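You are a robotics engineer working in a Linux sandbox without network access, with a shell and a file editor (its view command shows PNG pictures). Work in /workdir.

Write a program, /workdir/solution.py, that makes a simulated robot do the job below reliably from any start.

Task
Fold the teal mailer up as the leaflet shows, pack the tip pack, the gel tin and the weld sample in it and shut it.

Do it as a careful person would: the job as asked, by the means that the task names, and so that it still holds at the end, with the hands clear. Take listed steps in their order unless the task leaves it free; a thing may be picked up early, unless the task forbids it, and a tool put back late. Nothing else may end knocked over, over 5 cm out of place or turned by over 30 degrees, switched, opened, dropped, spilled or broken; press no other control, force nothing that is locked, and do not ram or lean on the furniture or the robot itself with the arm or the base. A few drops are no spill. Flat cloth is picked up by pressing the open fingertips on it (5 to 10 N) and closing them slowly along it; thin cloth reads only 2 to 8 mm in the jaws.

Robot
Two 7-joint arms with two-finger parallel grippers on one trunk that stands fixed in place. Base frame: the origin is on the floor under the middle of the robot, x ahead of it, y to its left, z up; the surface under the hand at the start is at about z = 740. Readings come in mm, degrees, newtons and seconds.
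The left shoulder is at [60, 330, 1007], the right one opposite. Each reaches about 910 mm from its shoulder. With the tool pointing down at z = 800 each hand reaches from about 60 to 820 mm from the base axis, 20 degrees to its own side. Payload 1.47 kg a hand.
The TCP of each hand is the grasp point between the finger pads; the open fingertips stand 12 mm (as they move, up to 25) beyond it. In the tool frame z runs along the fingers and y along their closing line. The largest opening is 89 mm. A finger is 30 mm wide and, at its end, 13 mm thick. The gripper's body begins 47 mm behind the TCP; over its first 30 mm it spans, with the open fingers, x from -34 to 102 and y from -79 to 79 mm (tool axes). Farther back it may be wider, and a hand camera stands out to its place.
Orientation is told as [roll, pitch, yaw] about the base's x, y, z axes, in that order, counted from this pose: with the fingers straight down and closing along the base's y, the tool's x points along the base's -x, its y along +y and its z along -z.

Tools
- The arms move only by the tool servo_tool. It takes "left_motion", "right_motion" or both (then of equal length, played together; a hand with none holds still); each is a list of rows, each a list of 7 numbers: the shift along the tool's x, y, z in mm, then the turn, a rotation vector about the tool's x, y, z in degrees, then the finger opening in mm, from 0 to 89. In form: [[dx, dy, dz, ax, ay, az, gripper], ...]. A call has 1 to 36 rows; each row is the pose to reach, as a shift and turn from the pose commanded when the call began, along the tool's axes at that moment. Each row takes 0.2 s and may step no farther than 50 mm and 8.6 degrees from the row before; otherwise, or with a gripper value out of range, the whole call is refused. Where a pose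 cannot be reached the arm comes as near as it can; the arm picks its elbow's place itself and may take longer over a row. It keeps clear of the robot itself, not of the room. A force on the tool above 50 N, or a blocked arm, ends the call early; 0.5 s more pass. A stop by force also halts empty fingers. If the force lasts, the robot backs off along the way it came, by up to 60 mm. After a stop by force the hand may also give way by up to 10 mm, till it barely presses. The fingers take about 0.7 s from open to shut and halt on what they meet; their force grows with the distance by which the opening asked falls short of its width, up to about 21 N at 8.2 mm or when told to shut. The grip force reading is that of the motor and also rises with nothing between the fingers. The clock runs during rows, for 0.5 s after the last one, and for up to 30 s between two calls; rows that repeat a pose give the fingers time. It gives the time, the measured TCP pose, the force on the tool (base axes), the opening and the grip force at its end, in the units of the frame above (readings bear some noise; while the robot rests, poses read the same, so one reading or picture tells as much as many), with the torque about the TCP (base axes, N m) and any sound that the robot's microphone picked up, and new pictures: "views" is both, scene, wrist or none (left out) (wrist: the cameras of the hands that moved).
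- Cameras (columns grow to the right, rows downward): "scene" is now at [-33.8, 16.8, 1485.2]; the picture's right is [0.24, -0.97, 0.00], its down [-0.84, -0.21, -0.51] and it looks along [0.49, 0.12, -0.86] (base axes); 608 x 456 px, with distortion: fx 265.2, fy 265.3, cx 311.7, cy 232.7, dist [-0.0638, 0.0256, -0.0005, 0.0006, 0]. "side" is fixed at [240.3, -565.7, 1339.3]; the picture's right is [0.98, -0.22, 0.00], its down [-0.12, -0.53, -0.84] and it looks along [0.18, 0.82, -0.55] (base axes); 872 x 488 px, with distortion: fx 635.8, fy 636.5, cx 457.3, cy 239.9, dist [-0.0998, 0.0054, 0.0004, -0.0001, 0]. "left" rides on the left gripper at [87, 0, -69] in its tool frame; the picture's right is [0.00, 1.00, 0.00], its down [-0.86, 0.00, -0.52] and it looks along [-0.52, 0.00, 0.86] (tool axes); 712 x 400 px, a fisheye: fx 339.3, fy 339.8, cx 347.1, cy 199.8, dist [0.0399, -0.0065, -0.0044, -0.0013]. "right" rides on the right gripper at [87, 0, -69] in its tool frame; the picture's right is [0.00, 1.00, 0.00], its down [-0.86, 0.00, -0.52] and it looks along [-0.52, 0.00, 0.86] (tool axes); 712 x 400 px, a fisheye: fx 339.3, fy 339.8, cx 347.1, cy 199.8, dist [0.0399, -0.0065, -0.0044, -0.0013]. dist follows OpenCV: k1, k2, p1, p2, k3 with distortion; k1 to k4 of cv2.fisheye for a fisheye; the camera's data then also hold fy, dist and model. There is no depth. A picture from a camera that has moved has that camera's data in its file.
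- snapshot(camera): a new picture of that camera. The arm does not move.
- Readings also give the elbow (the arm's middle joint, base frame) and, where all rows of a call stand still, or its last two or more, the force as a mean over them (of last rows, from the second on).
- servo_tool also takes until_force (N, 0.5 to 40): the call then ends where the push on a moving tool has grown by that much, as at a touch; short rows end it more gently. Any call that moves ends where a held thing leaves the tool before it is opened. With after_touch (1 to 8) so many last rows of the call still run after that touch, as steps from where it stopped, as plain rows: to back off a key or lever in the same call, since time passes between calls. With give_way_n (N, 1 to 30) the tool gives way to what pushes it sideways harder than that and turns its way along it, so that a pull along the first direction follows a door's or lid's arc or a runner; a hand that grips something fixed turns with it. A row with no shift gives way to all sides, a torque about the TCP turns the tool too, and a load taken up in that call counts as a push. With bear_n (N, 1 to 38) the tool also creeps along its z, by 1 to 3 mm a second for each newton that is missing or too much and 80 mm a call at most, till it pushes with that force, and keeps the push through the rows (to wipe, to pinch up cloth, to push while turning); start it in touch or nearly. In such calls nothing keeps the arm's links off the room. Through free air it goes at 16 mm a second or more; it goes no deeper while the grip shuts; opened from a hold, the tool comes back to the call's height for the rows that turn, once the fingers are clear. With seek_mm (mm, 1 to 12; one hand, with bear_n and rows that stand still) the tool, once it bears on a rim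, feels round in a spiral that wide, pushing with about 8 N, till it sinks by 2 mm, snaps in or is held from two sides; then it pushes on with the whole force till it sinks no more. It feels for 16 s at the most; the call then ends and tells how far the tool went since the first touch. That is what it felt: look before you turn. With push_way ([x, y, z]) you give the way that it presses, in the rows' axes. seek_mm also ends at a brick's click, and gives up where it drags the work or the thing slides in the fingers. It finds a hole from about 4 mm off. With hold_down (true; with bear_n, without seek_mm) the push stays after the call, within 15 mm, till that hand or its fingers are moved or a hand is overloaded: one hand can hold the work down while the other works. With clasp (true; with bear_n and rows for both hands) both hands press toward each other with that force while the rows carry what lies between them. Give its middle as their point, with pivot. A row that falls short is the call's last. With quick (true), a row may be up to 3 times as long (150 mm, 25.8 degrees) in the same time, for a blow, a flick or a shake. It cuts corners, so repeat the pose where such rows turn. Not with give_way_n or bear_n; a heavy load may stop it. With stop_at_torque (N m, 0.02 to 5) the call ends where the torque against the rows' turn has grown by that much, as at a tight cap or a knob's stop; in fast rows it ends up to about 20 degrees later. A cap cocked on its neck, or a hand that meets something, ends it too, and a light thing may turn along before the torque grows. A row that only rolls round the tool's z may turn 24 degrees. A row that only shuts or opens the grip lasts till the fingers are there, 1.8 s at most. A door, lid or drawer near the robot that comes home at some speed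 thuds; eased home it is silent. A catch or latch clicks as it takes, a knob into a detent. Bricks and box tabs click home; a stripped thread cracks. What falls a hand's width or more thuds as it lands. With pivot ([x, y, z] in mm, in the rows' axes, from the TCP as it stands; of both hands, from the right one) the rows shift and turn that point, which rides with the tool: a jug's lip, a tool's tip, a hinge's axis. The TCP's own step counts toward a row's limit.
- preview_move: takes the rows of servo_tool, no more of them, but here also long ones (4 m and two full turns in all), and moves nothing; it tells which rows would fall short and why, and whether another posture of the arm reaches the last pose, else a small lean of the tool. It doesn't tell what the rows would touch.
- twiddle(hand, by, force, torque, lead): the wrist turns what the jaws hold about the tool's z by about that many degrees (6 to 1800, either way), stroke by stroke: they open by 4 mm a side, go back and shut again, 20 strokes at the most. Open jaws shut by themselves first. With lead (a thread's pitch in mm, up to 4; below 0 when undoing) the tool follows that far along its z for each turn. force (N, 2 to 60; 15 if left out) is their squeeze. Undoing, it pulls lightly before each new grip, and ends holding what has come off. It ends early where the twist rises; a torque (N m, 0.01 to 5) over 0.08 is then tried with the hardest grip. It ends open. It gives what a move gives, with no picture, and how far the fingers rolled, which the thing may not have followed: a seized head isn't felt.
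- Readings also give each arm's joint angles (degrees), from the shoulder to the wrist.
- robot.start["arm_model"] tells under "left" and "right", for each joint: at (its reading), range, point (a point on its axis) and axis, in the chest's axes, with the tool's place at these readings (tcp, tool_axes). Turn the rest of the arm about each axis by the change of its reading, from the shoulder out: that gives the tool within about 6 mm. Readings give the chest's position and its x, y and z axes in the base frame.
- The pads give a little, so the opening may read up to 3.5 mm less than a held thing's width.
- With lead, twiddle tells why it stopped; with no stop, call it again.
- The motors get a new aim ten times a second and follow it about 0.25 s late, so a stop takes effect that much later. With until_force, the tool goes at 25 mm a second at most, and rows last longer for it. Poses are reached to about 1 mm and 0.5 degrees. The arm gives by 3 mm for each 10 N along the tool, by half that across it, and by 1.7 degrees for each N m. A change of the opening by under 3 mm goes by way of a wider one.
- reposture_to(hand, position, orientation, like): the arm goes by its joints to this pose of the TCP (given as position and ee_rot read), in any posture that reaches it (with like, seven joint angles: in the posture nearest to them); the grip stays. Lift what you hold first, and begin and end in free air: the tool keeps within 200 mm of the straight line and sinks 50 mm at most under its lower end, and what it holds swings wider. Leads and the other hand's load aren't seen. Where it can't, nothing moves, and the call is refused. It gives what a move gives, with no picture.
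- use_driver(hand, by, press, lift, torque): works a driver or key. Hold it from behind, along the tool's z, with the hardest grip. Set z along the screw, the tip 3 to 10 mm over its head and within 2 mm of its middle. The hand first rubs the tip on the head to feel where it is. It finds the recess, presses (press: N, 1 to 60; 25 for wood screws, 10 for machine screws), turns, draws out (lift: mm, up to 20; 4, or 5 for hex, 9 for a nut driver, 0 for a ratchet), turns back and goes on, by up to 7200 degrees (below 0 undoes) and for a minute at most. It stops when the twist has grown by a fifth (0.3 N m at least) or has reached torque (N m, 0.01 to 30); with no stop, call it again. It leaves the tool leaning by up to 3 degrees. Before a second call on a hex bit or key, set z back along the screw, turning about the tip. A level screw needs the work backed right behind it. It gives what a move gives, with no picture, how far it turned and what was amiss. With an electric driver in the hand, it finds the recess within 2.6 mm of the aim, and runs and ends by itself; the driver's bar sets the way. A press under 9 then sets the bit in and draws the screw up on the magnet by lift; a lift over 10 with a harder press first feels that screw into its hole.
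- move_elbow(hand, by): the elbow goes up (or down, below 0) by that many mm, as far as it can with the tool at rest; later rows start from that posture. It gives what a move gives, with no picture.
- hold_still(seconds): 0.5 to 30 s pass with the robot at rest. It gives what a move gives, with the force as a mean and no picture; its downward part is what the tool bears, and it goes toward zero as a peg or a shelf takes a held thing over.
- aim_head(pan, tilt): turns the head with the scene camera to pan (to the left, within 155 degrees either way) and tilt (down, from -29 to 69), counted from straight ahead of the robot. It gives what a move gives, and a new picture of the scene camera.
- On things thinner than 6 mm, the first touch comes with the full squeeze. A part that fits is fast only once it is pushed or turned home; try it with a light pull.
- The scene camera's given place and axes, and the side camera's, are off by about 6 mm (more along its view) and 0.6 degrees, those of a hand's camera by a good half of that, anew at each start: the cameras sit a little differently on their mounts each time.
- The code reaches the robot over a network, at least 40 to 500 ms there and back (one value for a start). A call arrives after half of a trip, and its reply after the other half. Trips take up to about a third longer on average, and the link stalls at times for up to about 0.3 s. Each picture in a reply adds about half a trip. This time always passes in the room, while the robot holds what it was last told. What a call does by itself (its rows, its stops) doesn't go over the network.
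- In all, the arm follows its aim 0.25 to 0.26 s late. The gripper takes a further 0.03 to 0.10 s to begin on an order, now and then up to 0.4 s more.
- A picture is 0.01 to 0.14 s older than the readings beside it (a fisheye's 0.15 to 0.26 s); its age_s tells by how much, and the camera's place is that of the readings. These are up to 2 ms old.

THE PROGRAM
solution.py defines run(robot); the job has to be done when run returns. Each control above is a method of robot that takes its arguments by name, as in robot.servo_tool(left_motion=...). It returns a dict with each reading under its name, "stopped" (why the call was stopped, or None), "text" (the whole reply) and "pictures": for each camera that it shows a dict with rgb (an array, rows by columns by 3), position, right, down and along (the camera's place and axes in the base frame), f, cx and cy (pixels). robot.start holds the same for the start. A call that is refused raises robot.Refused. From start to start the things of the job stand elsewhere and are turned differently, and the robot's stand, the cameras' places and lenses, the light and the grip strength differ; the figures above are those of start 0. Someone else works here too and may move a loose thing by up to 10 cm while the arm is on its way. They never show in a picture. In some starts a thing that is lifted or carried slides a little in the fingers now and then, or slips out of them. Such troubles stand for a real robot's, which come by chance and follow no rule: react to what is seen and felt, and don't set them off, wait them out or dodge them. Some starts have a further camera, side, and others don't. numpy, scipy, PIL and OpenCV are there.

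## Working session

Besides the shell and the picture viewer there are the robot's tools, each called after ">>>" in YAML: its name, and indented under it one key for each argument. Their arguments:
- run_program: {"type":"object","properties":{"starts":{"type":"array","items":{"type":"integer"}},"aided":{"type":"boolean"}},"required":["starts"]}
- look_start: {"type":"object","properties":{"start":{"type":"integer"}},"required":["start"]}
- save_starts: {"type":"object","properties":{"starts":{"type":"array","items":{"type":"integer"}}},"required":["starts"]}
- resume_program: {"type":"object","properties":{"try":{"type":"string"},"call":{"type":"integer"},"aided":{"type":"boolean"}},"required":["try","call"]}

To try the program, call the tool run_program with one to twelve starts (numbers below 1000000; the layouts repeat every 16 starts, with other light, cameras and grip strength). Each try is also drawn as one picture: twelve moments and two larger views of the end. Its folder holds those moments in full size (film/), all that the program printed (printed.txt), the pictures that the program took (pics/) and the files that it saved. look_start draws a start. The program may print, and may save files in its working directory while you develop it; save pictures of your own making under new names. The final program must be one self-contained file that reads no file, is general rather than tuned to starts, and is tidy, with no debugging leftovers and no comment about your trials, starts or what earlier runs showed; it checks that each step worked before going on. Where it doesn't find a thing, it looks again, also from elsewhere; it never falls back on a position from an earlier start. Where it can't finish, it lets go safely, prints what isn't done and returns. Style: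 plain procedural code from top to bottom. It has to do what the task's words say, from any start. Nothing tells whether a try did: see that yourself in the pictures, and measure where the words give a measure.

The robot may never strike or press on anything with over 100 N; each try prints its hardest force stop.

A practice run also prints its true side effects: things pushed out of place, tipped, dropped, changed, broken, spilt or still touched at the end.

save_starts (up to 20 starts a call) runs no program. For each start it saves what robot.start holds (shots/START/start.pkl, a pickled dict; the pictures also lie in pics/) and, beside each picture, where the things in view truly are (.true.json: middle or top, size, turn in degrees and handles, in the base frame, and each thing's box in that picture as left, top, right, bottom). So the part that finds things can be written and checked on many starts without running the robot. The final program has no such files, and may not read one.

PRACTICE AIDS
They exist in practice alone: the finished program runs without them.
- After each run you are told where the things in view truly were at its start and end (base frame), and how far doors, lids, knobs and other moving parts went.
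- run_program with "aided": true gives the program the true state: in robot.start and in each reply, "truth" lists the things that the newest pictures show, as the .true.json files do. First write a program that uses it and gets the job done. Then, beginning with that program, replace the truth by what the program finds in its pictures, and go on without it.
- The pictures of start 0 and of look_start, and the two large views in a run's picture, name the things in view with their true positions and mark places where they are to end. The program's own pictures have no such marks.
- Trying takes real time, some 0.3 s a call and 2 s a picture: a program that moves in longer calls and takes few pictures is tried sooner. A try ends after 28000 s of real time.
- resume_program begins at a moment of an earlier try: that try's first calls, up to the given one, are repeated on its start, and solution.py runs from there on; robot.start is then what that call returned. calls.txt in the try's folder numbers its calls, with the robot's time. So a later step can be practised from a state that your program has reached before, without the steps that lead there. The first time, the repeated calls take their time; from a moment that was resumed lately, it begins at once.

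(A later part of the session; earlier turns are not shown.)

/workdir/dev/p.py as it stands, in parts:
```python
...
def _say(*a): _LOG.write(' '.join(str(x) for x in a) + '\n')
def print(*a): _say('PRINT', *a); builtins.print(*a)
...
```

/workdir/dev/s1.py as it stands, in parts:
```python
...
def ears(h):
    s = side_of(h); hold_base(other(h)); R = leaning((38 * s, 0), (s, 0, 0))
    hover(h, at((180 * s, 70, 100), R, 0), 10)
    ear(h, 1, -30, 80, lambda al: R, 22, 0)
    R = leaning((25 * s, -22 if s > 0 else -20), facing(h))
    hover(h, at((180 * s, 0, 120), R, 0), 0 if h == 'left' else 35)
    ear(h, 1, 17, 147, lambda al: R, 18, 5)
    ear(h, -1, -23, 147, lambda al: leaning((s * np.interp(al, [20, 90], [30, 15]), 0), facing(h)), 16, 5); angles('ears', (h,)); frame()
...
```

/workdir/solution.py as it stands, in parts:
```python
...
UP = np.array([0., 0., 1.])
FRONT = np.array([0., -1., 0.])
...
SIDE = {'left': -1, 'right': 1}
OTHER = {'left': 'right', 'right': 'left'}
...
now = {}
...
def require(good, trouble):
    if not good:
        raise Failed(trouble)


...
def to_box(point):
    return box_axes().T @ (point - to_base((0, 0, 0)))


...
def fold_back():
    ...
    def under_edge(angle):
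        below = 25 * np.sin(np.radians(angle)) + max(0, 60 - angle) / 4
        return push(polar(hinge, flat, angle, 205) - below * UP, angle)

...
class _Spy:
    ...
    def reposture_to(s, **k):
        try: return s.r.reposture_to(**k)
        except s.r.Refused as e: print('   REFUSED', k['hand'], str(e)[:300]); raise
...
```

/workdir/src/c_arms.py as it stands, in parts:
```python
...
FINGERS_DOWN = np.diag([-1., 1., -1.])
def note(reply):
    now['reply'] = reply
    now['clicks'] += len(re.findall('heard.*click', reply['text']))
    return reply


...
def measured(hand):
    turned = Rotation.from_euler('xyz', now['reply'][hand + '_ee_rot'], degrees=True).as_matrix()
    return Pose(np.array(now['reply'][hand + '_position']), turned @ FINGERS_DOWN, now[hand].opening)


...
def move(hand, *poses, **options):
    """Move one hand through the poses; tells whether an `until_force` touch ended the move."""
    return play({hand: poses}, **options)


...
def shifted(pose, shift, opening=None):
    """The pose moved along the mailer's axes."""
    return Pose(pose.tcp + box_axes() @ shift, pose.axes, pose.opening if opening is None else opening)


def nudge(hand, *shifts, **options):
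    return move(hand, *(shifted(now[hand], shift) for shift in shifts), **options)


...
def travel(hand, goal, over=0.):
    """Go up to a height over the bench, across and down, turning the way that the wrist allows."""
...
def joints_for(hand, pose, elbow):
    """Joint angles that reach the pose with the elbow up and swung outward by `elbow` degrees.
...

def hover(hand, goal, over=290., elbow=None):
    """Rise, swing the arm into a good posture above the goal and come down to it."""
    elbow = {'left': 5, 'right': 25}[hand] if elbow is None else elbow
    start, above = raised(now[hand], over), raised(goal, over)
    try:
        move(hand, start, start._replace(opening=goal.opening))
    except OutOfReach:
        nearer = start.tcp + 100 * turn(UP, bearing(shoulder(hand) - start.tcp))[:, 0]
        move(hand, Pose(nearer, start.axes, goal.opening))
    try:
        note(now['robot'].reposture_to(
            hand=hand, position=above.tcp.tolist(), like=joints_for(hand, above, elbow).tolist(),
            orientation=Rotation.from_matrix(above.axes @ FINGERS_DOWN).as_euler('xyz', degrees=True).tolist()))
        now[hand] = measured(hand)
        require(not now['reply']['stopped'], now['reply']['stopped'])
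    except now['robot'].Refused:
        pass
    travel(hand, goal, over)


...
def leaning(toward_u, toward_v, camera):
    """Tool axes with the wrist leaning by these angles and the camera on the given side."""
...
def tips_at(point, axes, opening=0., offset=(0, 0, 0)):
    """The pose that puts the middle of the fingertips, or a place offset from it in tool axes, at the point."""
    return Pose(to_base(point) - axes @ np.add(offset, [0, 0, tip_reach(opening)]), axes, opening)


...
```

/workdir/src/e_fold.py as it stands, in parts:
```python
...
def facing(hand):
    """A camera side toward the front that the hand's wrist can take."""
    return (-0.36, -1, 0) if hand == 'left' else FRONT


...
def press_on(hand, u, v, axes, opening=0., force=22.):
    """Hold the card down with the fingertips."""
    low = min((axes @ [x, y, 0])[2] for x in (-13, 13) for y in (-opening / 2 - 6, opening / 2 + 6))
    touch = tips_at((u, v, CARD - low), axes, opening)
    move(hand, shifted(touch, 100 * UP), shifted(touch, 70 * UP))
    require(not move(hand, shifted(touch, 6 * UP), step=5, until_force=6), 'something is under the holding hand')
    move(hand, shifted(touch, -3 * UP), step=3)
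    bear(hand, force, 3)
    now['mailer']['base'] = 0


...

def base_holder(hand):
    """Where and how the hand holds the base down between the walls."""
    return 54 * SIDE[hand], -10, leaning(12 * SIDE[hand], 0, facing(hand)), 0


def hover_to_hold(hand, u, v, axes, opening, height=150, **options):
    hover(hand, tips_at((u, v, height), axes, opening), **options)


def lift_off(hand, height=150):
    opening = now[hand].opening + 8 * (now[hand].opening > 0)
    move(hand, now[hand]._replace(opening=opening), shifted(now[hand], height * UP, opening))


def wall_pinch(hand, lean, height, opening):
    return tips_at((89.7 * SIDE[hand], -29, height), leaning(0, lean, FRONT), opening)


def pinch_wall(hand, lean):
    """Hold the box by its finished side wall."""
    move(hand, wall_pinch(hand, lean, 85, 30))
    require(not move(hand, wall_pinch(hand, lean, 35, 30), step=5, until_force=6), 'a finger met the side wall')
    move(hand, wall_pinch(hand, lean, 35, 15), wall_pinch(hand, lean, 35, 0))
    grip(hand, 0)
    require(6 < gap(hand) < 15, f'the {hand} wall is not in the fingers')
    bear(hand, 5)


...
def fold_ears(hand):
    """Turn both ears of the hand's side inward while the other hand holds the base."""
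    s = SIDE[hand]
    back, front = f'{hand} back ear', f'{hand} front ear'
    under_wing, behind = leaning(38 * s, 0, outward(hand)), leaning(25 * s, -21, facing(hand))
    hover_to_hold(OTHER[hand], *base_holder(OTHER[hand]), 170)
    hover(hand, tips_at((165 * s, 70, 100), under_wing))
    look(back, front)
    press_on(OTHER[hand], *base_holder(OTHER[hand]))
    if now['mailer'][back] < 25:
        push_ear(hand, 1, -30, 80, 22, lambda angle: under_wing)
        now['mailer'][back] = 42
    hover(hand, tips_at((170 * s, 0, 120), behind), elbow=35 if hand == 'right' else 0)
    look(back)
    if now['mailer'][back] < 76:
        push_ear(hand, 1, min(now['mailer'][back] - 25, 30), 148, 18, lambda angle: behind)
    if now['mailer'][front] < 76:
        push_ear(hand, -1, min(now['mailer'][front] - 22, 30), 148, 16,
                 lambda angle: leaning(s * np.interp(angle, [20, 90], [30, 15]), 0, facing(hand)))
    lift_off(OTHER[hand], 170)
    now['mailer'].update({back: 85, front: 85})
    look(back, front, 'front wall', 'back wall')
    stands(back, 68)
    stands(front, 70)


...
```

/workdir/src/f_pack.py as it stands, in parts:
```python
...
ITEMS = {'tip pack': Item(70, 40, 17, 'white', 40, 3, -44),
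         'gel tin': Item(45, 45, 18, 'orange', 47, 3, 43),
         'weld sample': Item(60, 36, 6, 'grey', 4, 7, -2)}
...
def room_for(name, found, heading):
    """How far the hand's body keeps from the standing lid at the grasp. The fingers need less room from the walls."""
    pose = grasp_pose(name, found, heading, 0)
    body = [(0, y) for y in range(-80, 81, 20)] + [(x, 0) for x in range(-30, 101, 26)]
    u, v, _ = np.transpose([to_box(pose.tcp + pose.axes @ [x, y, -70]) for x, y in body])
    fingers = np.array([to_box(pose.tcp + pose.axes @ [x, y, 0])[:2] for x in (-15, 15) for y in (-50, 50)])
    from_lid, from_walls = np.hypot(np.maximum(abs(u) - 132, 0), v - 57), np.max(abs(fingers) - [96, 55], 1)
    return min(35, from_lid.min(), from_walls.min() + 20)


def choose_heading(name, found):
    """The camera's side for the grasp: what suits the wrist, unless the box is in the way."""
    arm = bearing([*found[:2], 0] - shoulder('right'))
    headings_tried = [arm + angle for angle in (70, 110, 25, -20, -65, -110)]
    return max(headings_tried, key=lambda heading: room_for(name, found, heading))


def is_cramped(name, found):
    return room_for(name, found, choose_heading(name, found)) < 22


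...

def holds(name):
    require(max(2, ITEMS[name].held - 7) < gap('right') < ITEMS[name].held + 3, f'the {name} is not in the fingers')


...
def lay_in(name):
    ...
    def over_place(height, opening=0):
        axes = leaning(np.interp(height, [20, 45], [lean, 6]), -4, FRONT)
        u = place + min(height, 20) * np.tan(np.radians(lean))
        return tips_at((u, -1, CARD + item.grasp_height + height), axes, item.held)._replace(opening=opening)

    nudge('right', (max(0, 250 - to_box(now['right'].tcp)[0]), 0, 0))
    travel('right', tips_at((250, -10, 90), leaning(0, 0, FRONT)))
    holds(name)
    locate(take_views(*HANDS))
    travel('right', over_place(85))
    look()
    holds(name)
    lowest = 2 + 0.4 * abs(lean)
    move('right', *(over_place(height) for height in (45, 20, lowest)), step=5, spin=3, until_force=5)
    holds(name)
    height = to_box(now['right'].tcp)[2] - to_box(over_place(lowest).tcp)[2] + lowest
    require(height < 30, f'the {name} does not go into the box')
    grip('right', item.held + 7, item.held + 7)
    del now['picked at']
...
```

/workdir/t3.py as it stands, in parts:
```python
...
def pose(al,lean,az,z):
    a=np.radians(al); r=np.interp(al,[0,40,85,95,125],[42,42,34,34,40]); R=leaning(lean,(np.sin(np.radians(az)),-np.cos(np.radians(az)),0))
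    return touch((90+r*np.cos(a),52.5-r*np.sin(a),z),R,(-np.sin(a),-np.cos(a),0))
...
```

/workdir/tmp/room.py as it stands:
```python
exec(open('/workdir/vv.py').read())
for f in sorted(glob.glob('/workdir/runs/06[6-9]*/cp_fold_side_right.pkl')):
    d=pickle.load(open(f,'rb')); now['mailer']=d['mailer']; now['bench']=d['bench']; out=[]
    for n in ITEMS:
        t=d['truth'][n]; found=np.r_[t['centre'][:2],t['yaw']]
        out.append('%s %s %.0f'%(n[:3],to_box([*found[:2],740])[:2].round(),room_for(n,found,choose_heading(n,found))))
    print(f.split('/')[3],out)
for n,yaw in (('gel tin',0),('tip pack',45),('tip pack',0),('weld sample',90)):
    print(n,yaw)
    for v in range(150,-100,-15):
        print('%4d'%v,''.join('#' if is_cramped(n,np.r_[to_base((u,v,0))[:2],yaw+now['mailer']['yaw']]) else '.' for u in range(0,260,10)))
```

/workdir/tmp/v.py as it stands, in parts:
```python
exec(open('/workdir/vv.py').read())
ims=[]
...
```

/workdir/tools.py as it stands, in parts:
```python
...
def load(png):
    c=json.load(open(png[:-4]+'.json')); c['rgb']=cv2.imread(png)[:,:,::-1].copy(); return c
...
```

```bash
cd /workdir && python3 - <<'E'
def sub(p,a,b):
    s=open(p).read(); assert s.count(a)==1,(p,a,s.count(a)); open(p,'w').write(s.replace(a,b))
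p='src/c_arms.py'
sub(p,'''def hover(hand, goal, over=290., elbow=None):''','''def reposture(hand, pose, elbow):
    """Swing the arm to the pose by its joints; tells whether the robot found a way."""
    try:
        note(now['robot'].reposture_to(
            hand=hand, position=pose.tcp.tolist(), like=joints_for(hand, pose, elbow).tolist(),
            orientation=Rotation.from_matrix(pose.axes @ FINGERS_DOWN).as_euler('xyz', degrees=True).tolist()))
    except now['robot'].Refused:
        return False
    now[hand] = measured(hand)
    require(not now['reply']['stopped'], now['reply']['stopped'])
    return True


def hover(hand, goal, over=290., elbow=None):''')
sub(p,'''    try:
        note(now['robot'].reposture_to(
            hand=hand, position=above.tcp.tolist(), like=joints_for(hand, above, elbow).tolist(),
            orientation=Rotation.from_matrix(above.axes @ FINGERS_DOWN).as_euler('xyz', degrees=True).tolist()))
        now[hand] = measured(hand)
        require(not now['reply']['stopped'], now['reply']['stopped'])
    except now['robot'].Refused:
        pass
''','''    if not reposture(hand, above, elbow):
        travel(hand, above, over)
        reposture(hand, shifted(above, 20 * UP), elbow)
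''')
p='src/e_fold.py'
sub(p,"    move(hand, shifted(touch, 100 * UP), shifted(touch, 70 * UP))\n","    move(hand, shifted(touch, 70 * UP))\n")
sub(p,'''def base_holder(hand):
    """Where and how the hand holds the base down between the walls."""
    return 54 * SIDE[hand], -10, leaning(12 * SIDE[hand], 0, facing(hand)), 0
''','''def base_holder(hand, v=-13):
    """Where and how the hand holds the base down between the walls, clear of the ears."""
    return 43 * SIDE[hand], v, leaning(10 * SIDE[hand], 0, facing(hand)), 0
''')
sub(p,'''    """Turn both ears of the hand's side inward while the other hand holds the base."""
    s = SIDE[hand]
''','''    """Turn both ears of the hand's side inward. The other hand comes down well before the lid and holds the base."""
    s, other = SIDE[hand], OTHER[hand]
''')
sub(p,"    hover_to_hold(OTHER[hand], *base_holder(OTHER[hand]), 170)\n","    hover_to_hold(other, *base_holder(other, -35), 170)\n")
sub(p,"    press_on(OTHER[hand], *base_holder(OTHER[hand]))\n","    nudge(other, -85 * UP)\n    press_on(other, *base_holder(other))\n")
sub(p,"    lift_off(OTHER[hand], 170)\n","    lift_off(other, 170)\n")
sub(p,'''    require(not move(hand, wall_pinch(hand, lean, 35, 30), step=5, until_force=6), 'a finger met the side wall')
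''','''    met = move(hand, wall_pinch(hand, lean, 35, 30), step=5, until_force=6)
    require(not met or now[hand].tcp[2] < wall_pinch(hand, lean, 45, 30).tcp[2], 'a finger met the side wall')
''')
p='src/f_pack.py'
sub(p,'''    body = [(0, y) for y in range(-80, 81, 20)] + [(x, 0) for x in range(-30, 101, 26)]
''','''    body = [(x, y) for x in range(-35, 106, 20) for y in range(-80, 81, 20) if np.hypot(x, y) < 81 or abs(y) < 30]
''')
sub(p,'''np.hypot(np.maximum(abs(u) - 132, 0), v - 57), np.max(abs(fingers) - [96, 55], 1)
    return min(35, from_lid.min(), from_walls.min() + 20)''','''np.hypot(np.maximum(abs(u) - 132, 0), v - 60), np.max(abs(fingers) - [96, 55], 1)
    return min(25, from_lid.min(), from_walls.min() + 13)''')
sub(p,"choose_heading(name, found)) < 22","choose_heading(name, found)) < 15")
sub(p,'''    travel('right', over_place(85))
''','''    travel('right', tips_at((200, -10, 90), leaning(0, 0, FRONT)))
    move('right', over_place(85))
''')
E
./mk; python3 tmp/room.py 2>&1 | cut -c1-110 | awk 'NR>30 || !/25., .gel.*25., .wel.*25.\]/'; awk 'length>120' solution.py
```

```text
gel tin 0
 150 ..........................
 135 ..........................
 120 #.........................
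 105 ################..........
  90 ##################........
  75 ###################.......
  60 ####################......
  45 ######################....
  30 #####################.....
  15 ####################......
   0 ###############...........
 -15 ###############...........
 -30 ###############...........
 -45 #########.................
 -60 #########.................
 -75 ######....................
 -90 ..........................
tip pack 45
 150 ####......................
 135 #############.............
 120 ###############...........
 105 ################..........
  90 ##################........
  75 ###################.......
  60 ####################......
  45 ######################....
  30 #####################.....
  15 ####################......
   0 #####################.....
 -15 #################.........
 -30 ###############...........
 -45 ###############...........
 -60 ###############...........
 -75 ###############...........
 -90 #############.............
tip pack 0
 150 ##############............
 135 ###############...........
 120 ###################.......
 105 ###################.......
  90 ##################........
  75 ###################.......
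  60 ###################.......
  45 ###################.......
  30 ##################........
  15 ###################.......
   0 ###################.......
 -15 #################.........
 -30 ##############............
 -45 ############..............
 -60 ############..............
 -75 ############..............
 -90 ############..............
weld sample 90
 150 ..........................
 135 ..........................
 120 #.........................
 105 #####################.....
  90 #####################.....
  75 #####################.....
  60 #######################...
  45 #####################.....
  30 #####################.....
  15 #####################.....
   0 ###############...........
 -15 ###############...........
 -30 ###############...........
 -45 ###############...........
 -60 ###############...........
 -75 ..........................
 -90 ..........................
```

```bash
cd /workdir && cat > tmp/room2.py <<'E'
exec(open('/workdir/vv.py').read())
src=open('/workdir/keep/src_068/f_pack.py').read(); a=src.index('def choose_heading'); b=src.index('def holds')
exec(src[a:b].replace('def choose_heading','def old_heading'))
n=0
for f in sorted(glob.glob('/workdir/runs/0[67][05-9]*/cp_fold_side_right.pkl')):
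    d=pickle.load(open(f,'rb')); now['mailer']=d['mailer']; now['bench']=d['bench']
    for name in ITEMS:
        if name not in d['truth'] or d['truth'][name]['centre'][2]>760: continue
        t=d['truth'][name]; found=np.r_[t['centre'][:2],t['yaw']]; n+=1
        a,b=old_heading(name,found),choose_heading(name,found)
        if abs(a-b)>1: print(f.split('/')[3],name,to_box([*found[:2],740])[:2].round(),round(a),round(b),room_for(name,found,a).round())
print(n)
E
python3 tmp/room2.py
cat > dev/bend.py <<'E'

import random
_F = {}
def _plan():
    if not _F:
        rng = random.Random(str(now['robot'].start['left_position']) + str(now['robot'].start['pictures']['scene']['position']))
        _F.update(extra=rng.choice([0, 0, 5, 8, 11, 14]), refuse=rng.random() < .5, slip=rng.random() < .6); _say('PLAN', _F)
    return _F
_reposture = reposture
def reposture(hand, pose, elbow):
    if _plan()['refuse'] and hand == 'left' and elbow == 35:
        _F['refuse'] = False; _say('FORCE refusal'); return False
    return _reposture(hand, pose, elbow)
_forced_lay_in = lay_in
def lay_in(name): return (_forced_lay_in if _plan()['slip'] else _lay_in)(name)
E
./mk p.py slip.py bend.py && sed -i "s/below = 25 \* np.sin/below = (25 + _plan()['extra']) * np.sin/" solution.py && grep -n "_plan()\['extra" solution.py && python3 -m py_compile solution.py
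```

```text
921:        below = (25 + _plan()['extra']) * np.sin(np.radians(angle)) + max(0, 60 - angle) / 4
Traceback (most recent call last):
  File "/workdir/tmp/room2.py", line 11, in <module>
    if abs(a-b)>1: print(f.split('/')[3],name,to_box([*found[:2],740])[:2].round(),round(a),round(b),room_for(name,found,a).round())
                                                                                                     ^^^^^^^^^^^^^^^^^^^^^^^^^^^^
AttributeError: 'int' object has no attribute 'round'
```

```bash
cd /workdir && sed -i 's/room_for(name,found,a).round()/round(room_for(name,found,a))/' tmp/room2.py && python3 tmp/room2.py
```

```text
065_start85 gel tin [243. 128.] 146 106 25
067_start125 gel tin [244. 110.] 112 152 18
069_start142 gel tin [239. 114.] 112 152 20
138
```

>>> run_program:
  starts: [144,149,148,135,150,151,152,153,154,155,156,157]
  aided: true

```text
start 144: the program ran to its end; ended at 1320 s after 642 calls; force stops 1, the hardest at 50 N; side effects: none; picture: runs/072_start144/film.png
truly, at the start (base frame, mm): teal mailer middle [403.0, 233.0, 741.0], turned -86.0 degrees; tip pack middle [325.0, -50.0, 748.0], turned 165.0 degrees; teal mailer inside top [407.0, 234.0, 743.0], turned -86.0 degrees; gel tin middle [529.0, 3.0, 749.0], turned -124.0 degrees; weld sample middle [588.0, -79.0, 749.0], turned 147.0 degrees; teal mailer left back ear middle [474.0, 351.0, 741.0], turned to 0.0 degrees (shut 90.0, open 0.0); teal mailer left wall top middle [392.0, 388.0, 741.0], turned to -0.0 degrees (shut 90.0, open 0.0); teal mailer left outer wall middle [394.0, 356.0, 741.0], turned to -0.0 degrees (shut 90.0, open 0.0); teal mailer left inner wall middle [389.0, 419.0, 741.0], turned to -0.0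 degrees (shut 90.0, open 0.0); teal mailer left lid wing middle [555.0, 348.0, 741.0], turned to 0.0 degrees (shut 90.0, open 0.0); teal mailer left front ear middle [316.0, 340.0, 741.0], turned to -0.0 degrees (shut 90.0, open 0.0); teal mailer back wall middle [483.0, 239.0, 741.0], turned to -0.0 degrees (shut 90.0, open 0.0); teal mailer right inner wall middle [416.0, 48.0, 741.0], turned to -0.0 degrees (shut 90.0, open 0.0); teal mailer lid middle [562.0, 245.0, 741.0], turned to -0.0 degrees (shut 90.0, open 0.0); teal mailer front wall middle [323.0, 228.0, 741.0], turned to 0.0 degrees (shut 90.0, open 0.0); teal mailer right wall top middle [414.0, 79.0, 741.0], turned to -0.0 degrees (shut 90.0, open 0.0)
truly, at the end (base frame, mm): teal mailer middle [389.0, 230.0, 741.0], turned -108.0 degrees; tip pack middle [401.0, 273.0, 751.0], turned 163.0 degrees; teal mailer inside top [393.0, 229.0, 743.0], turned -108.0 degrees; gel tin middle [442.0, 7.0, 749.0], turned -120.0 degrees; weld sample middle [588.0, -79.0, 749.0], turned 147.0 degrees; teal mailer left lid wing middle [479.0, 310.0, 849.0], turned to 0.1 degrees (shut 90.0, open 0.0); teal mailer tuck flap middle [453.0, 210.0, 924.0], turned to 1.0 degrees (shut 90.0, open 0.0); teal mailer left wall top middle [417.0, 316.0, 800.0], turned to 83.9 degrees (shut 90.0, open 0.0); practice torch middle [417.0, 670.0, 801.0], turned -90.0 degrees; teal mailer left front ear middle [388.0, 325.0, 770.0], turned to 89.4 degrees (shut 90.0, open 0.0); teal mailer left outer wall middle [418.0, 319.0, 771.0], turned to 89.5 degrees (shut 90.0, open 0.0); teal mailer left inner wall middle [416.0, 312.0, 772.0], turned to 95.4 degrees (shut 90.0, open 0.0); teal mailer lid middle [448.0, 211.0, 849.0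], turned to 1.1 degrees (shut 90.0, open 0.0); teal mailer left back ear middle [447.0, 306.0, 771.0], turned to 89.4 degrees (shut 90.0, open 0.0); teal mailer front wall middle [339.0, 246.0, 770.0], turned to 88.1 degrees (shut 90.0, open 0.0); teal mailer right lid wing middle [416.0, 113.0, 849.0], turned to 0.3 degrees (shut 90.0, open 0.0)
truly, parts that move: teal mailer left back ear turns from 90 (shut) to 0 (open) degrees: 0 at the start, -24.2 to 144.7 on the way, 89.4 at the end; teal mailer left wall top turns from 90 (shut) to 0 (open) degrees: -0 at the start, -0 to 91.4 on the way, 83.9 at the end; teal mailer left outer wall turns from 90 (shut) to 0 (open) degrees: -0 at the start, -0.1 to 90.7 on the way, 89.5 at the end; teal mailer left inner wall turns from 90 (shut) to 0 (open) degrees: -0 at the start, -5.9 to 112.7 on the way, 95.4 at the end; teal mailer left lid wing turns from 90 (shut) to 0 (open) degrees: 0 at the start, 0 to 0.1 on the way, 0.1 at the end; teal mailer left front ear turns from 90 (shut) to 0 (open) degrees: -0 at the start, -33.5 to 155.4 on the way, 89.4 at the end; teal mailer back wall turns from 90 (shut) to 0 (open) degrees: -0 at the start, -0 to 146.6 on the way, 84.3 at the end; teal mailer right inner wall turns from 90 (shut) to 0 (open) degrees: -0 at the start, -3.6 to 114.9 on the way, 97.5 at the end
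Trouble with packing the tip pack: stopped in row 1 (right hand): the force on the tool passed its limit at 50 N (the readings are from after the stop); the commanded pose is now the measured one.
Trouble with packing the gel tin: the gel tin has moved.
Trouble with packing the gel tin: the gel tin has moved.
Trouble with packing the gel tin: the gel tin has moved.
Trouble with packing the gel tin: the gel tin has moved.
Not done: packing the gel tin, and whatever comes after it.

start 149: the program ran to its end; ended at 1297 s after 742 calls; force stops 0; side effects: none; picture: runs/072_start149/film.png
truly, at the start (base frame, mm): teal mailer middle [478.0, 233.0, 741.0], turned -109.0 degrees; tip pack middle [380.0, -85.0, 748.0], turned 45.0 degrees; teal mailer inside top [482.0, 232.0, 743.0], turned -109.0 degrees; gel tin middle [481.0, -25.0, 749.0], turned -89.0 degrees; weld sample middle [571.0, -97.0, 749.0], turned -123.0 degrees; teal mailer right inner wall middle [419.0, 56.0, 741.0], turned to -0.0 degrees (shut 90.0, open 0.0); teal mailer right wall top middle [429.0, 86.0, 741.0], turned to -0.0 degrees (shut 90.0, open 0.0); teal mailer right back ear middle [517.0, 101.0, 741.0], turned to 0.0 degrees (shut 90.0, open 0.0); teal mailer right outer wall middle [439.0, 117.0, 741.0], turned to -0.0 degrees (shut 90.0, open 0.0); teal mailer left wall top middle [527.0, 380.0, 741.0], turned to -0.0 degrees (shut 90.0, open 0.0); teal mailer left outer wall middle [517.0, 349.0, 741.0], turned to -0.0 degrees (shut 90.0, open 0.0); teal mailer left inner wall middle [537.0, 410.0, 741.0], turned to -0.0 degrees (shut 90.0, open 0.0); teal mailer left front ear middle [439.0, 365.0, 741.0], turned to -0.0 degrees (shut 90.0,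 open 0.0); teal mailer right lid wing middle [597.0, 84.0, 741.0], turned to 0.0 degrees (shut 90.0, open 0.0); teal mailer left back ear middle [589.0, 314.0, 741.0], turned to 0.0 degrees (shut 90.0, open 0.0); teal mailer right front ear middle [367.0, 151.0, 741.0], turned to -0.0 degrees (shut 90.0, open 0.0)
truly, at the end (base frame, mm): teal mailer middle [416.0, 268.0, 741.0], turned -104.0 degrees; tip pack middle [427.0, 311.0, 751.0], turned 166.0 degrees; teal mailer inside top [420.0, 267.0, 743.0], turned -104.0 degrees; gel tin middle [409.0, 225.0, 752.0], turned -26.0 degrees; weld sample middle [415.0, 269.0, 752.0], turned -14.0 degrees; teal mailer left wall top middle [438.0, 356.0, 800.0], turned to 75.8 degrees (shut 90.0, open 0.0); teal mailer left front ear middle [407.0, 363.0, 771.0], turned to 89.4 degrees (shut 90.0, open 0.0); teal mailer left lid wing middle [437.0, 348.0, 776.0], turned to 90.0 degrees (shut 90.0, open 0.0); teal mailer left inner wall middle [437.0, 352.0, 773.0], turned to 103.3 degrees (shut 90.0, open 0.0); teal mailer left outer wall middle [438.0, 359.0, 771.0], turned to 89.7 degrees (shut 90.0, open 0.0); practice torch middle [467.0, 670.0, 801.0], turned -90.0 degrees; teal mailer left back ear middle [465.0, 349.0, 769.0], turned to 89.5 degrees (shut 90.0, open 0.0); teal mailer lid middle [417.0, 268.0, 797.0], turned to 91.3 degrees (shut 90.0, open 0.0); teal mailer front wall middle [364.0, 281.0, 770.0], turned to 85.3 degrees (shut 90.0, open 0.0); teal mailer tuck flap middle [369.0, 280.0, 769.0], turned to 88.1 degrees (shut 90.0, open 0.0); teal mailer back wall middle [466.0, 256.0, 771.0], turned to 91.3 degrees (shut 90.0, open 0.0)
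truly, parts that move: teal mailer right inner wall turns from 90 (shut) to 0 (open) degrees: -0 at the start, -3 to 114 on the way, 101.5 at the end; teal mailer right wall top turns from 90 (shut) to 0 (open) degrees: -0 at the start, -1.6 to 89.8 on the way, 77.7 at the end; teal mailer right back ear turns from 90 (shut) to 0 (open) degrees: 0 at the start, -19.2 to 145 on the way, 89.5 at the end; teal mailer right outer wall turns from 90 (shut) to 0 (open) degrees: -0 at the start, -0.3 to 90.5 on the way, 89.6 at the end; teal mailer left wall top turns from 90 (shut) to 0 (open) degrees: -0 at the start, -2.3 to 81.5 on the way, 75.8 at the end; teal mailer left outer wall turns from 90 (shut) to 0 (open) degrees: -0 at the start, -0.1 to 90.5 on the way, 89.7 at the end; teal mailer left inner wall turns from 90 (shut) to 0 (open) degrees: -0 at the start, -2.8 to 118 on the way, 103.3 at the end; teal mailer left front ear turns from 90 (shut) to 0 (open) degrees: -0 at the start, -28.2 to 151.1 on the way, 89.4 at the end
The mailer is folded, packed and shut.

start 148: the program ran to its end; ended at 1295 s after 770 calls; force stops 0; side effects: none; picture: runs/072_start148/film.png
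truly, at the start (base frame, mm): teal mailer middle [413.0, 117.0, 741.0], turned -61.0 degrees; tip pack middle [434.0, -178.0, 748.0], turned 100.0 degrees; teal mailer inside top [416.0, 119.0, 743.0], turned -61.0 degrees; gel tin middle [403.0, -300.0, 749.0], turned -118.0 degrees; weld sample middle [608.0, -246.0, 749.0], turned -131.0 degrees; teal mailer back wall middle [483.0, 157.0, 741.0], turned to -0.0 degrees (shut 90.0, open 0.0); teal mailer left back ear middle [426.0, 254.0, 741.0], turned to 0.0 degrees (shut 90.0, open 0.0); teal mailer left outer wall middle [353.0, 224.0, 741.0], turned to -0.0 degrees (shut 90.0, open 0.0); teal mailer lid middle [552.0, 196.0, 741.0], turned to -0.0 degrees (shut 90.0, open 0.0); teal mailer front wall middle [343.0, 78.0, 741.0], turned to 0.0 degrees (shut 90.0, open 0.0); teal mailer left wall top middle [337.0, 252.0, 741.0], turned to -0.0 degrees (shut 90.0, open 0.0); teal mailer left lid wing middle [501.0, 285.0, 741.0], turned to 0.0 degrees (shut 90.0, open 0.0); teal mailer left front ear middle [289.0, 176.0, 741.0], turned to -0.0 degrees (shut 90.0, open 0.0); teal mailer right back ear middle [537.0, 58.0, 741.0], turned to 0.0 degrees (shut 90.0, open 0.0); teal mailer right outer wall middle [473.0, 10.0, 741.0], turned to -0.0 degrees (shut 90.0, open 0.0); teal mailer left inner wall middle [321.0, 279.0, 741.0], turned to -0.0 degrees (shut 90.0, open 0.0)
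truly, at the end (base frame, mm): teal mailer middle [423.0, 211.0, 741.0], turned -111.0 degrees; tip pack middle [442.0, 251.0, 751.0], turned 159.0 degrees; teal mailer inside top [427.0, 210.0, 743.0], turned -111.0 degrees; gel tin middle [418.0, 164.0, 752.0], turned -30.0 degrees; weld sample middle [421.0, 212.0, 752.0], turned -21.0 degrees; practice torch middle [417.0, 520.0, 801.0], turned -90.0 degrees; teal mailer left wall top middle [455.0, 296.0, 800.0], turned to 81.2 degrees (shut 90.0, open 0.0); teal mailer left front ear middle [425.0, 307.0, 771.0], turned to 89.4 degrees (shut 90.0, open 0.0); teal mailer left outer wall middle [456.0, 299.0, 771.0], turned to 89.6 degrees (shut 90.0, open 0.0); teal mailer left lid wing middle [452.0, 287.0, 776.0], turned to 92.2 degrees (shut 90.0, open 0.0); teal mailer left inner wall middle [453.0, 292.0, 772.0], turned to 98.0 degrees (shut 90.0, open 0.0); teal mailer left back ear middle [481.0, 286.0, 769.0], turned to 89.5 degrees (shut 90.0, open 0.0); teal mailer lid middle [423.0, 211.0, 797.0], turned to 91.3 degrees (shut 90.0, open 0.0); teal mailer front wall middle [372.0, 230.0, 770.0], turned to 84.6 degrees (shut 90.0, open 0.0); teal mailer tuck flap middle [377.0, 229.0, 769.0], turned to 88.1 degrees (shut 90.0, open 0.0); teal mailer back wall middle [471.0, 194.0, 771.0], turned to 91.3 degrees (shut 90.0, open 0.0)
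truly, parts that move: teal mailer back wall turns from 90 (shut) to 0 (open) degrees: -0 at the start, -0 to 145.1 on the way, 91.3 at the end; teal mailer left back ear turns from 90 (shut) to 0 (open) degrees: 0 at the start, -20 to 143.1 on the way, 89.5 at the end; teal mailer left outer wall turns from 90 (shut) to 0 (open) degrees: -0 at the start, -0.1 to 90.5 on the way, 89.6 at the end; teal mailer lid turns from 90 (shut) to 0 (open) degrees: -0 at the start, -3.7 to 91.3 on the way, 91.3 at the end; teal mailer front wall turns from 90 (shut) to 0 (open) degrees: 0 at the start, 0 to 150.4 on the way, 84.6 at the end; teal mailer left wall top turns from 90 (shut) to 0 (open) degrees: -0 at the start, -0 to 86.7 on the way, 81.2 at the end; teal mailer left lid wing turns from 90 (shut) to 0 (open) degrees: 0 at the start, 0 to 163 on the way, 92.2 at the end; teal mailer left front ear turns from 90 (shut) to 0 (open) degrees: -0 at the start, -42 to 147.4 on the way, 89.4 at the end
The mailer is folded, packed and shut.

start 135: the program ran to its end; ended at 1810 s after 862 calls; force stops 0; side effects: none; picture: runs/072_start135/film.png
truly, at the start (base frame, mm): teal mailer middle [548.0, 218.0, 741.0], turned 52.0 degrees; tip pack middle [649.0, -30.0, 748.0], turned -74.0 degrees; teal mailer inside top [545.0, 220.0, 743.0], turned 52.0 degrees; gel tin middle [398.0, -109.0, 749.0], turned -41.0 degrees; weld sample middle [563.0, -55.0, 749.0], turned -126.0 degrees; teal mailer left back ear middle [416.0, 179.0, 741.0], turned to 0.0 degrees (shut 90.0, open 0.0); teal mailer left lid wing middle [359.0, 236.0, 741.0], turned to 0.0 degrees (shut 90.0, open 0.0); teal mailer back wall middle [485.0, 268.0, 741.0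], turned to -0.0 degrees (shut 90.0, open 0.0); teal mailer lid middle [423.0, 317.0, 741.0], turned to -0.0 degrees (shut 90.0, open 0.0); teal mailer left outer wall middle [472.0, 122.0, 741.0], turned to -0.0 degrees (shut 90.0, open 0.0); teal mailer left wall top middle [452.0, 96.0, 741.0], turned to -0.0 degrees (shut 90.0, open 0.0); teal mailer left inner wall middle [432.0, 72.0, 741.0], turned to -0.0 degrees (shut 90.0, open 0.0); teal mailer tuck flap middle [364.0, 364.0, 741.0], turned to -0.0 degrees (shut 90.0, open 0.0); teal mailer left front ear middle [540.0, 80.0, 741.0], turned to -0.0 degrees (shut 90.0, open 0.0); teal mailer right lid wing middle [487.0, 398.0, 741.0], turned to 0.0 degrees (shut 90.0, open 0.0); teal mailer right back ear middle [556.0, 355.0, 741.0], turned to 0.0 degrees (shut 90.0, open 0.0)
truly, at the end (base frame, mm): teal mailer middle [421.0, 253.0, 741.0], turned -104.0 degrees; tip pack middle [433.0, 295.0, 751.0], turned -14.0 degrees; teal mailer inside top [425.0, 252.0, 743.0], turned -104.0 degrees; gel tin middle [415.0, 211.0, 752.0], turned 22.0 degrees; weld sample middle [422.0, 254.0, 752.0], turned -15.0 degrees; teal mailer left wall top middle [443.0, 340.0, 800.0], turned to 80.4 degrees (shut 90.0, open 0.0); teal mailer left front ear middle [413.0, 348.0, 771.0], turned to 89.4 degrees (shut 90.0, open 0.0); teal mailer left lid wing middle [442.0, 331.0, 776.0], turned to 91.6 degrees (shut 90.0, open 0.0); practice torch middle [467.0, 670.0, 801.0], turned -90.0 degrees; teal mailer left outer wall middle [444.0, 343.0, 771.0], turned to 89.6 degrees (shut 90.0, open 0.0); teal mailer left inner wall middle [442.0, 336.0, 772.0], turned to 98.8 degrees (shut 90.0, open 0.0); teal mailer left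 back ear middle [470.0, 333.0, 769.0], turned to 89.5 degrees (shut 90.0, open 0.0); teal mailer lid middle [421.0, 253.0, 797.0], turned to 91.3 degrees (shut 90.0, open 0.0); teal mailer front wall middle [369.0, 266.0, 770.0], turned to 86.0 degrees (shut 90.0, open 0.0); teal mailer tuck flap middle [373.0, 265.0, 769.0], turned to 88.1 degrees (shut 90.0, open 0.0); teal mailer back wall middle [470.0, 240.0, 771.0], turned to 91.3 degrees (shut 90.0, open 0.0)
truly, parts that move: teal mailer left back ear turns from 90 (shut) to 0 (open) degrees: 0 at the start, -24.8 to 144.8 on the way, 89.5 at the end; teal mailer left lid wing turns from 90 (shut) to 0 (open) degrees: 0 at the start, 0 to 160.5 on the way, 91.6 at the end; teal mailer back wall turns from 90 (shut) to 0 (open) degrees: -0 at the start, -0.1 to 146.9 on the way, 91.3 at the end; teal mailer lid turns from 90 (shut) to 0 (open) degrees: -0 at the start, -2.9 to 91.3 on the way, 91.3 at the end; teal mailer left outer wall turns from 90 (shut) to 0 (open) degrees: -0 at the start, -0.1 to 90.5 on the way, 89.6 at the end; teal mailer left wall top turns from 90 (shut) to 0 (open) degrees: -0 at the start, -0.5 to 94 on the way, 80.4 at the end; teal mailer left inner wall turns from 90 (shut) to 0 (open) degrees: -0 at the start, -4.6 to 115 on the way, 98.8 at the end; teal mailer tuck flap turns from 90 (shut) to 0 (open) degrees: -0 at the start, -0.8 to 115.7 on the way, 88.1 at the end
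The mailer is folded, packed and shut.

start 150: the program ran to its end; ended at 1381 s after 754 calls; force stops 0; side effects: none; picture: runs/072_start150/film.png
truly, at the start (base frame, mm): teal mailer middle [356.0, 191.0, 741.0], turned -87.0 degrees; tip pack middle [318.0, -100.0, 748.0], turned 40.0 degrees; teal mailer inside top [360.0, 192.0, 743.0], turned -87.0 degrees; gel tin middle [546.0, 7.0, 749.0], turned -179.0 degrees; weld sample middle [474.0, -100.0, 749.0], turned 172.0 degrees; teal mailer right inner wall middle [365.0, 5.0, 741.0], turned to -0.0 degrees (shut 90.0, open 0.0); teal mailer right wall top middle [364.0, 37.0, 741.0], turned to -0.0 degrees (shut 90.0, open 0.0); teal mailer left outer wall middle [349.0, 314.0, 741.0], turned to -0.0 degrees (shut 90.0, open 0.0); teal mailer left back ear middle [429.0, 308.0, 741.0], turned to 0.0 degrees (shut 90.0, open 0.0); teal mailer left wall top middle [348.0, 346.0, 741.0], turned to -0.0 degrees (shut 90.0, open 0.0); teal mailer right back ear middle [440.0, 83.0, 741.0], turned to 0.0 degrees (shut 90.0, open 0.0); teal mailer right outer wall middle [362.0, 69.0, 741.0], turned to -0.0 degrees (shut 90.0, open 0.0); teal mailer left front ear middle [271.0, 300.0, 741.0], turned to -0.0 degrees (shut 90.0, open 0.0); teal mailer left inner wall middle [346.0, 378.0, 741.0], turned to -0.0 degrees (shut 90.0, open 0.0); teal mailer back wall middle [436.0, 196.0, 741.0], turned to -0.0 degrees (shut 90.0, open 0.0); teal mailer front wall middle [275.0, 187.0, 741.0], turned to 0.0 degrees (shut 90.0, open 0.0)
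truly, at the end (base frame, mm): teal mailer middle [391.0, 270.0, 741.0], turned -101.0 degrees; tip pack middle [399.0, 312.0, 751.0], turned 169.0 degrees; teal mailer inside top [395.0, 270.0, 743.0], turned -101.0 degrees; gel tin middle [324.0, 158.0, 749.0], turned -57.0 degrees; weld sample middle [474.0, -100.0, 749.0], turned 172.0 degrees; teal mailer left lid wing middle [472.0, 360.0, 849.0], turned to 0.1 degrees (shut 90.0, open 0.0); teal mailer tuck flap middle [459.0, 257.0, 924.0], turned to 1.0 degrees (shut 90.0, open 0.0); teal mailer left wall top middle [408.0, 359.0, 800.0], turned to 78.0 degrees (shut 90.0, open 0.0); teal mailer lid middle [453.0, 258.0, 849.0], turned to 1.2 degrees (shut 90.0, open 0.0); teal mailer left outer wall middle [409.0, 362.0, 771.0], turned to 89.6 degrees (shut 90.0, open 0.0); teal mailer left inner wall middle [407.0, 355.0, 773.0], turned to 101.2 degrees (shut 90.0, open 0.0); teal mailer left front ear middle [378.0, 365.0, 770.0], turned to 89.4 degrees (shut 90.0, open 0.0); teal mailer left back ear middle [440.0, 353.0, 772.0], turned to 89.4 degrees (shut 90.0, open 0.0); practice torch middle [417.0, 670.0, 801.0], turned -90.0 degrees; teal mailer front wall middle [339.0, 280.0, 770.0], turned to 87.5 degrees (shut 90.0, open 0.0); teal mailer back wall middle [445.0, 260.0, 770.0], turned to 83.3 degrees (shut 90.0, open 0.0)
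truly, parts that move: teal mailer right inner wall turns from 90 (shut) to 0 (open) degrees: -0 at the start, -3.8 to 115.5 on the way, 97.2 at the end; teal mailer right wall top turns from 90 (shut) to 0 (open) degrees: -0 at the start, -1.3 to 90.2 on the way, 82 at the end; teal mailer left outer wall turns from 90 (shut) to 0 (open) degrees: -0 at the start, -0.1 to 90.7 on the way, 89.6 at the end; teal mailer left back ear turns from 90 (shut) to 0 (open) degrees: 0 at the start, -20.5 to 144.4 on the way, 89.4 at the end; teal mailer left wall top turns from 90 (shut) to 0 (open) degrees: -0 at the start, -0 to 86.2 on the way, 78 at the end; teal mailer right back ear turns from 90 (shut) to 0 (open) degrees: 0 at the start, -20.5 to 144.6 on the way, 89.4 at the end; teal mailer right outer wall turns from 90 (shut) to 0 (open) degrees: -0 at the start, -0.7 to 90.5 on the way, 89.5 at the end; teal mailer left front ear turns from 90 (shut) to 0 (open) degrees: -0 at the start, -33.3 to 153.6 on the way, 89.4 at the end
Trouble with packing the tip pack: forced.
Trouble with packing the tip pack: the right hand cannot reach its place.
Trouble with packing the tip pack: the right hand cannot reach its place.
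Trouble with packing the gel tin: forced.
Trouble with packing the gel tin: the gel tin has moved.
Trouble with packing the gel tin: the gel tin has moved.
Trouble with packing the gel tin: the gel tin has moved.
Not done: packing the gel tin, and whatever comes after it.

start 151: the program ran to its end; ended at 1300 s after 555 calls; force stops 4, the hardest at 69 N; side effects: none; picture: runs/072_start151/film.png
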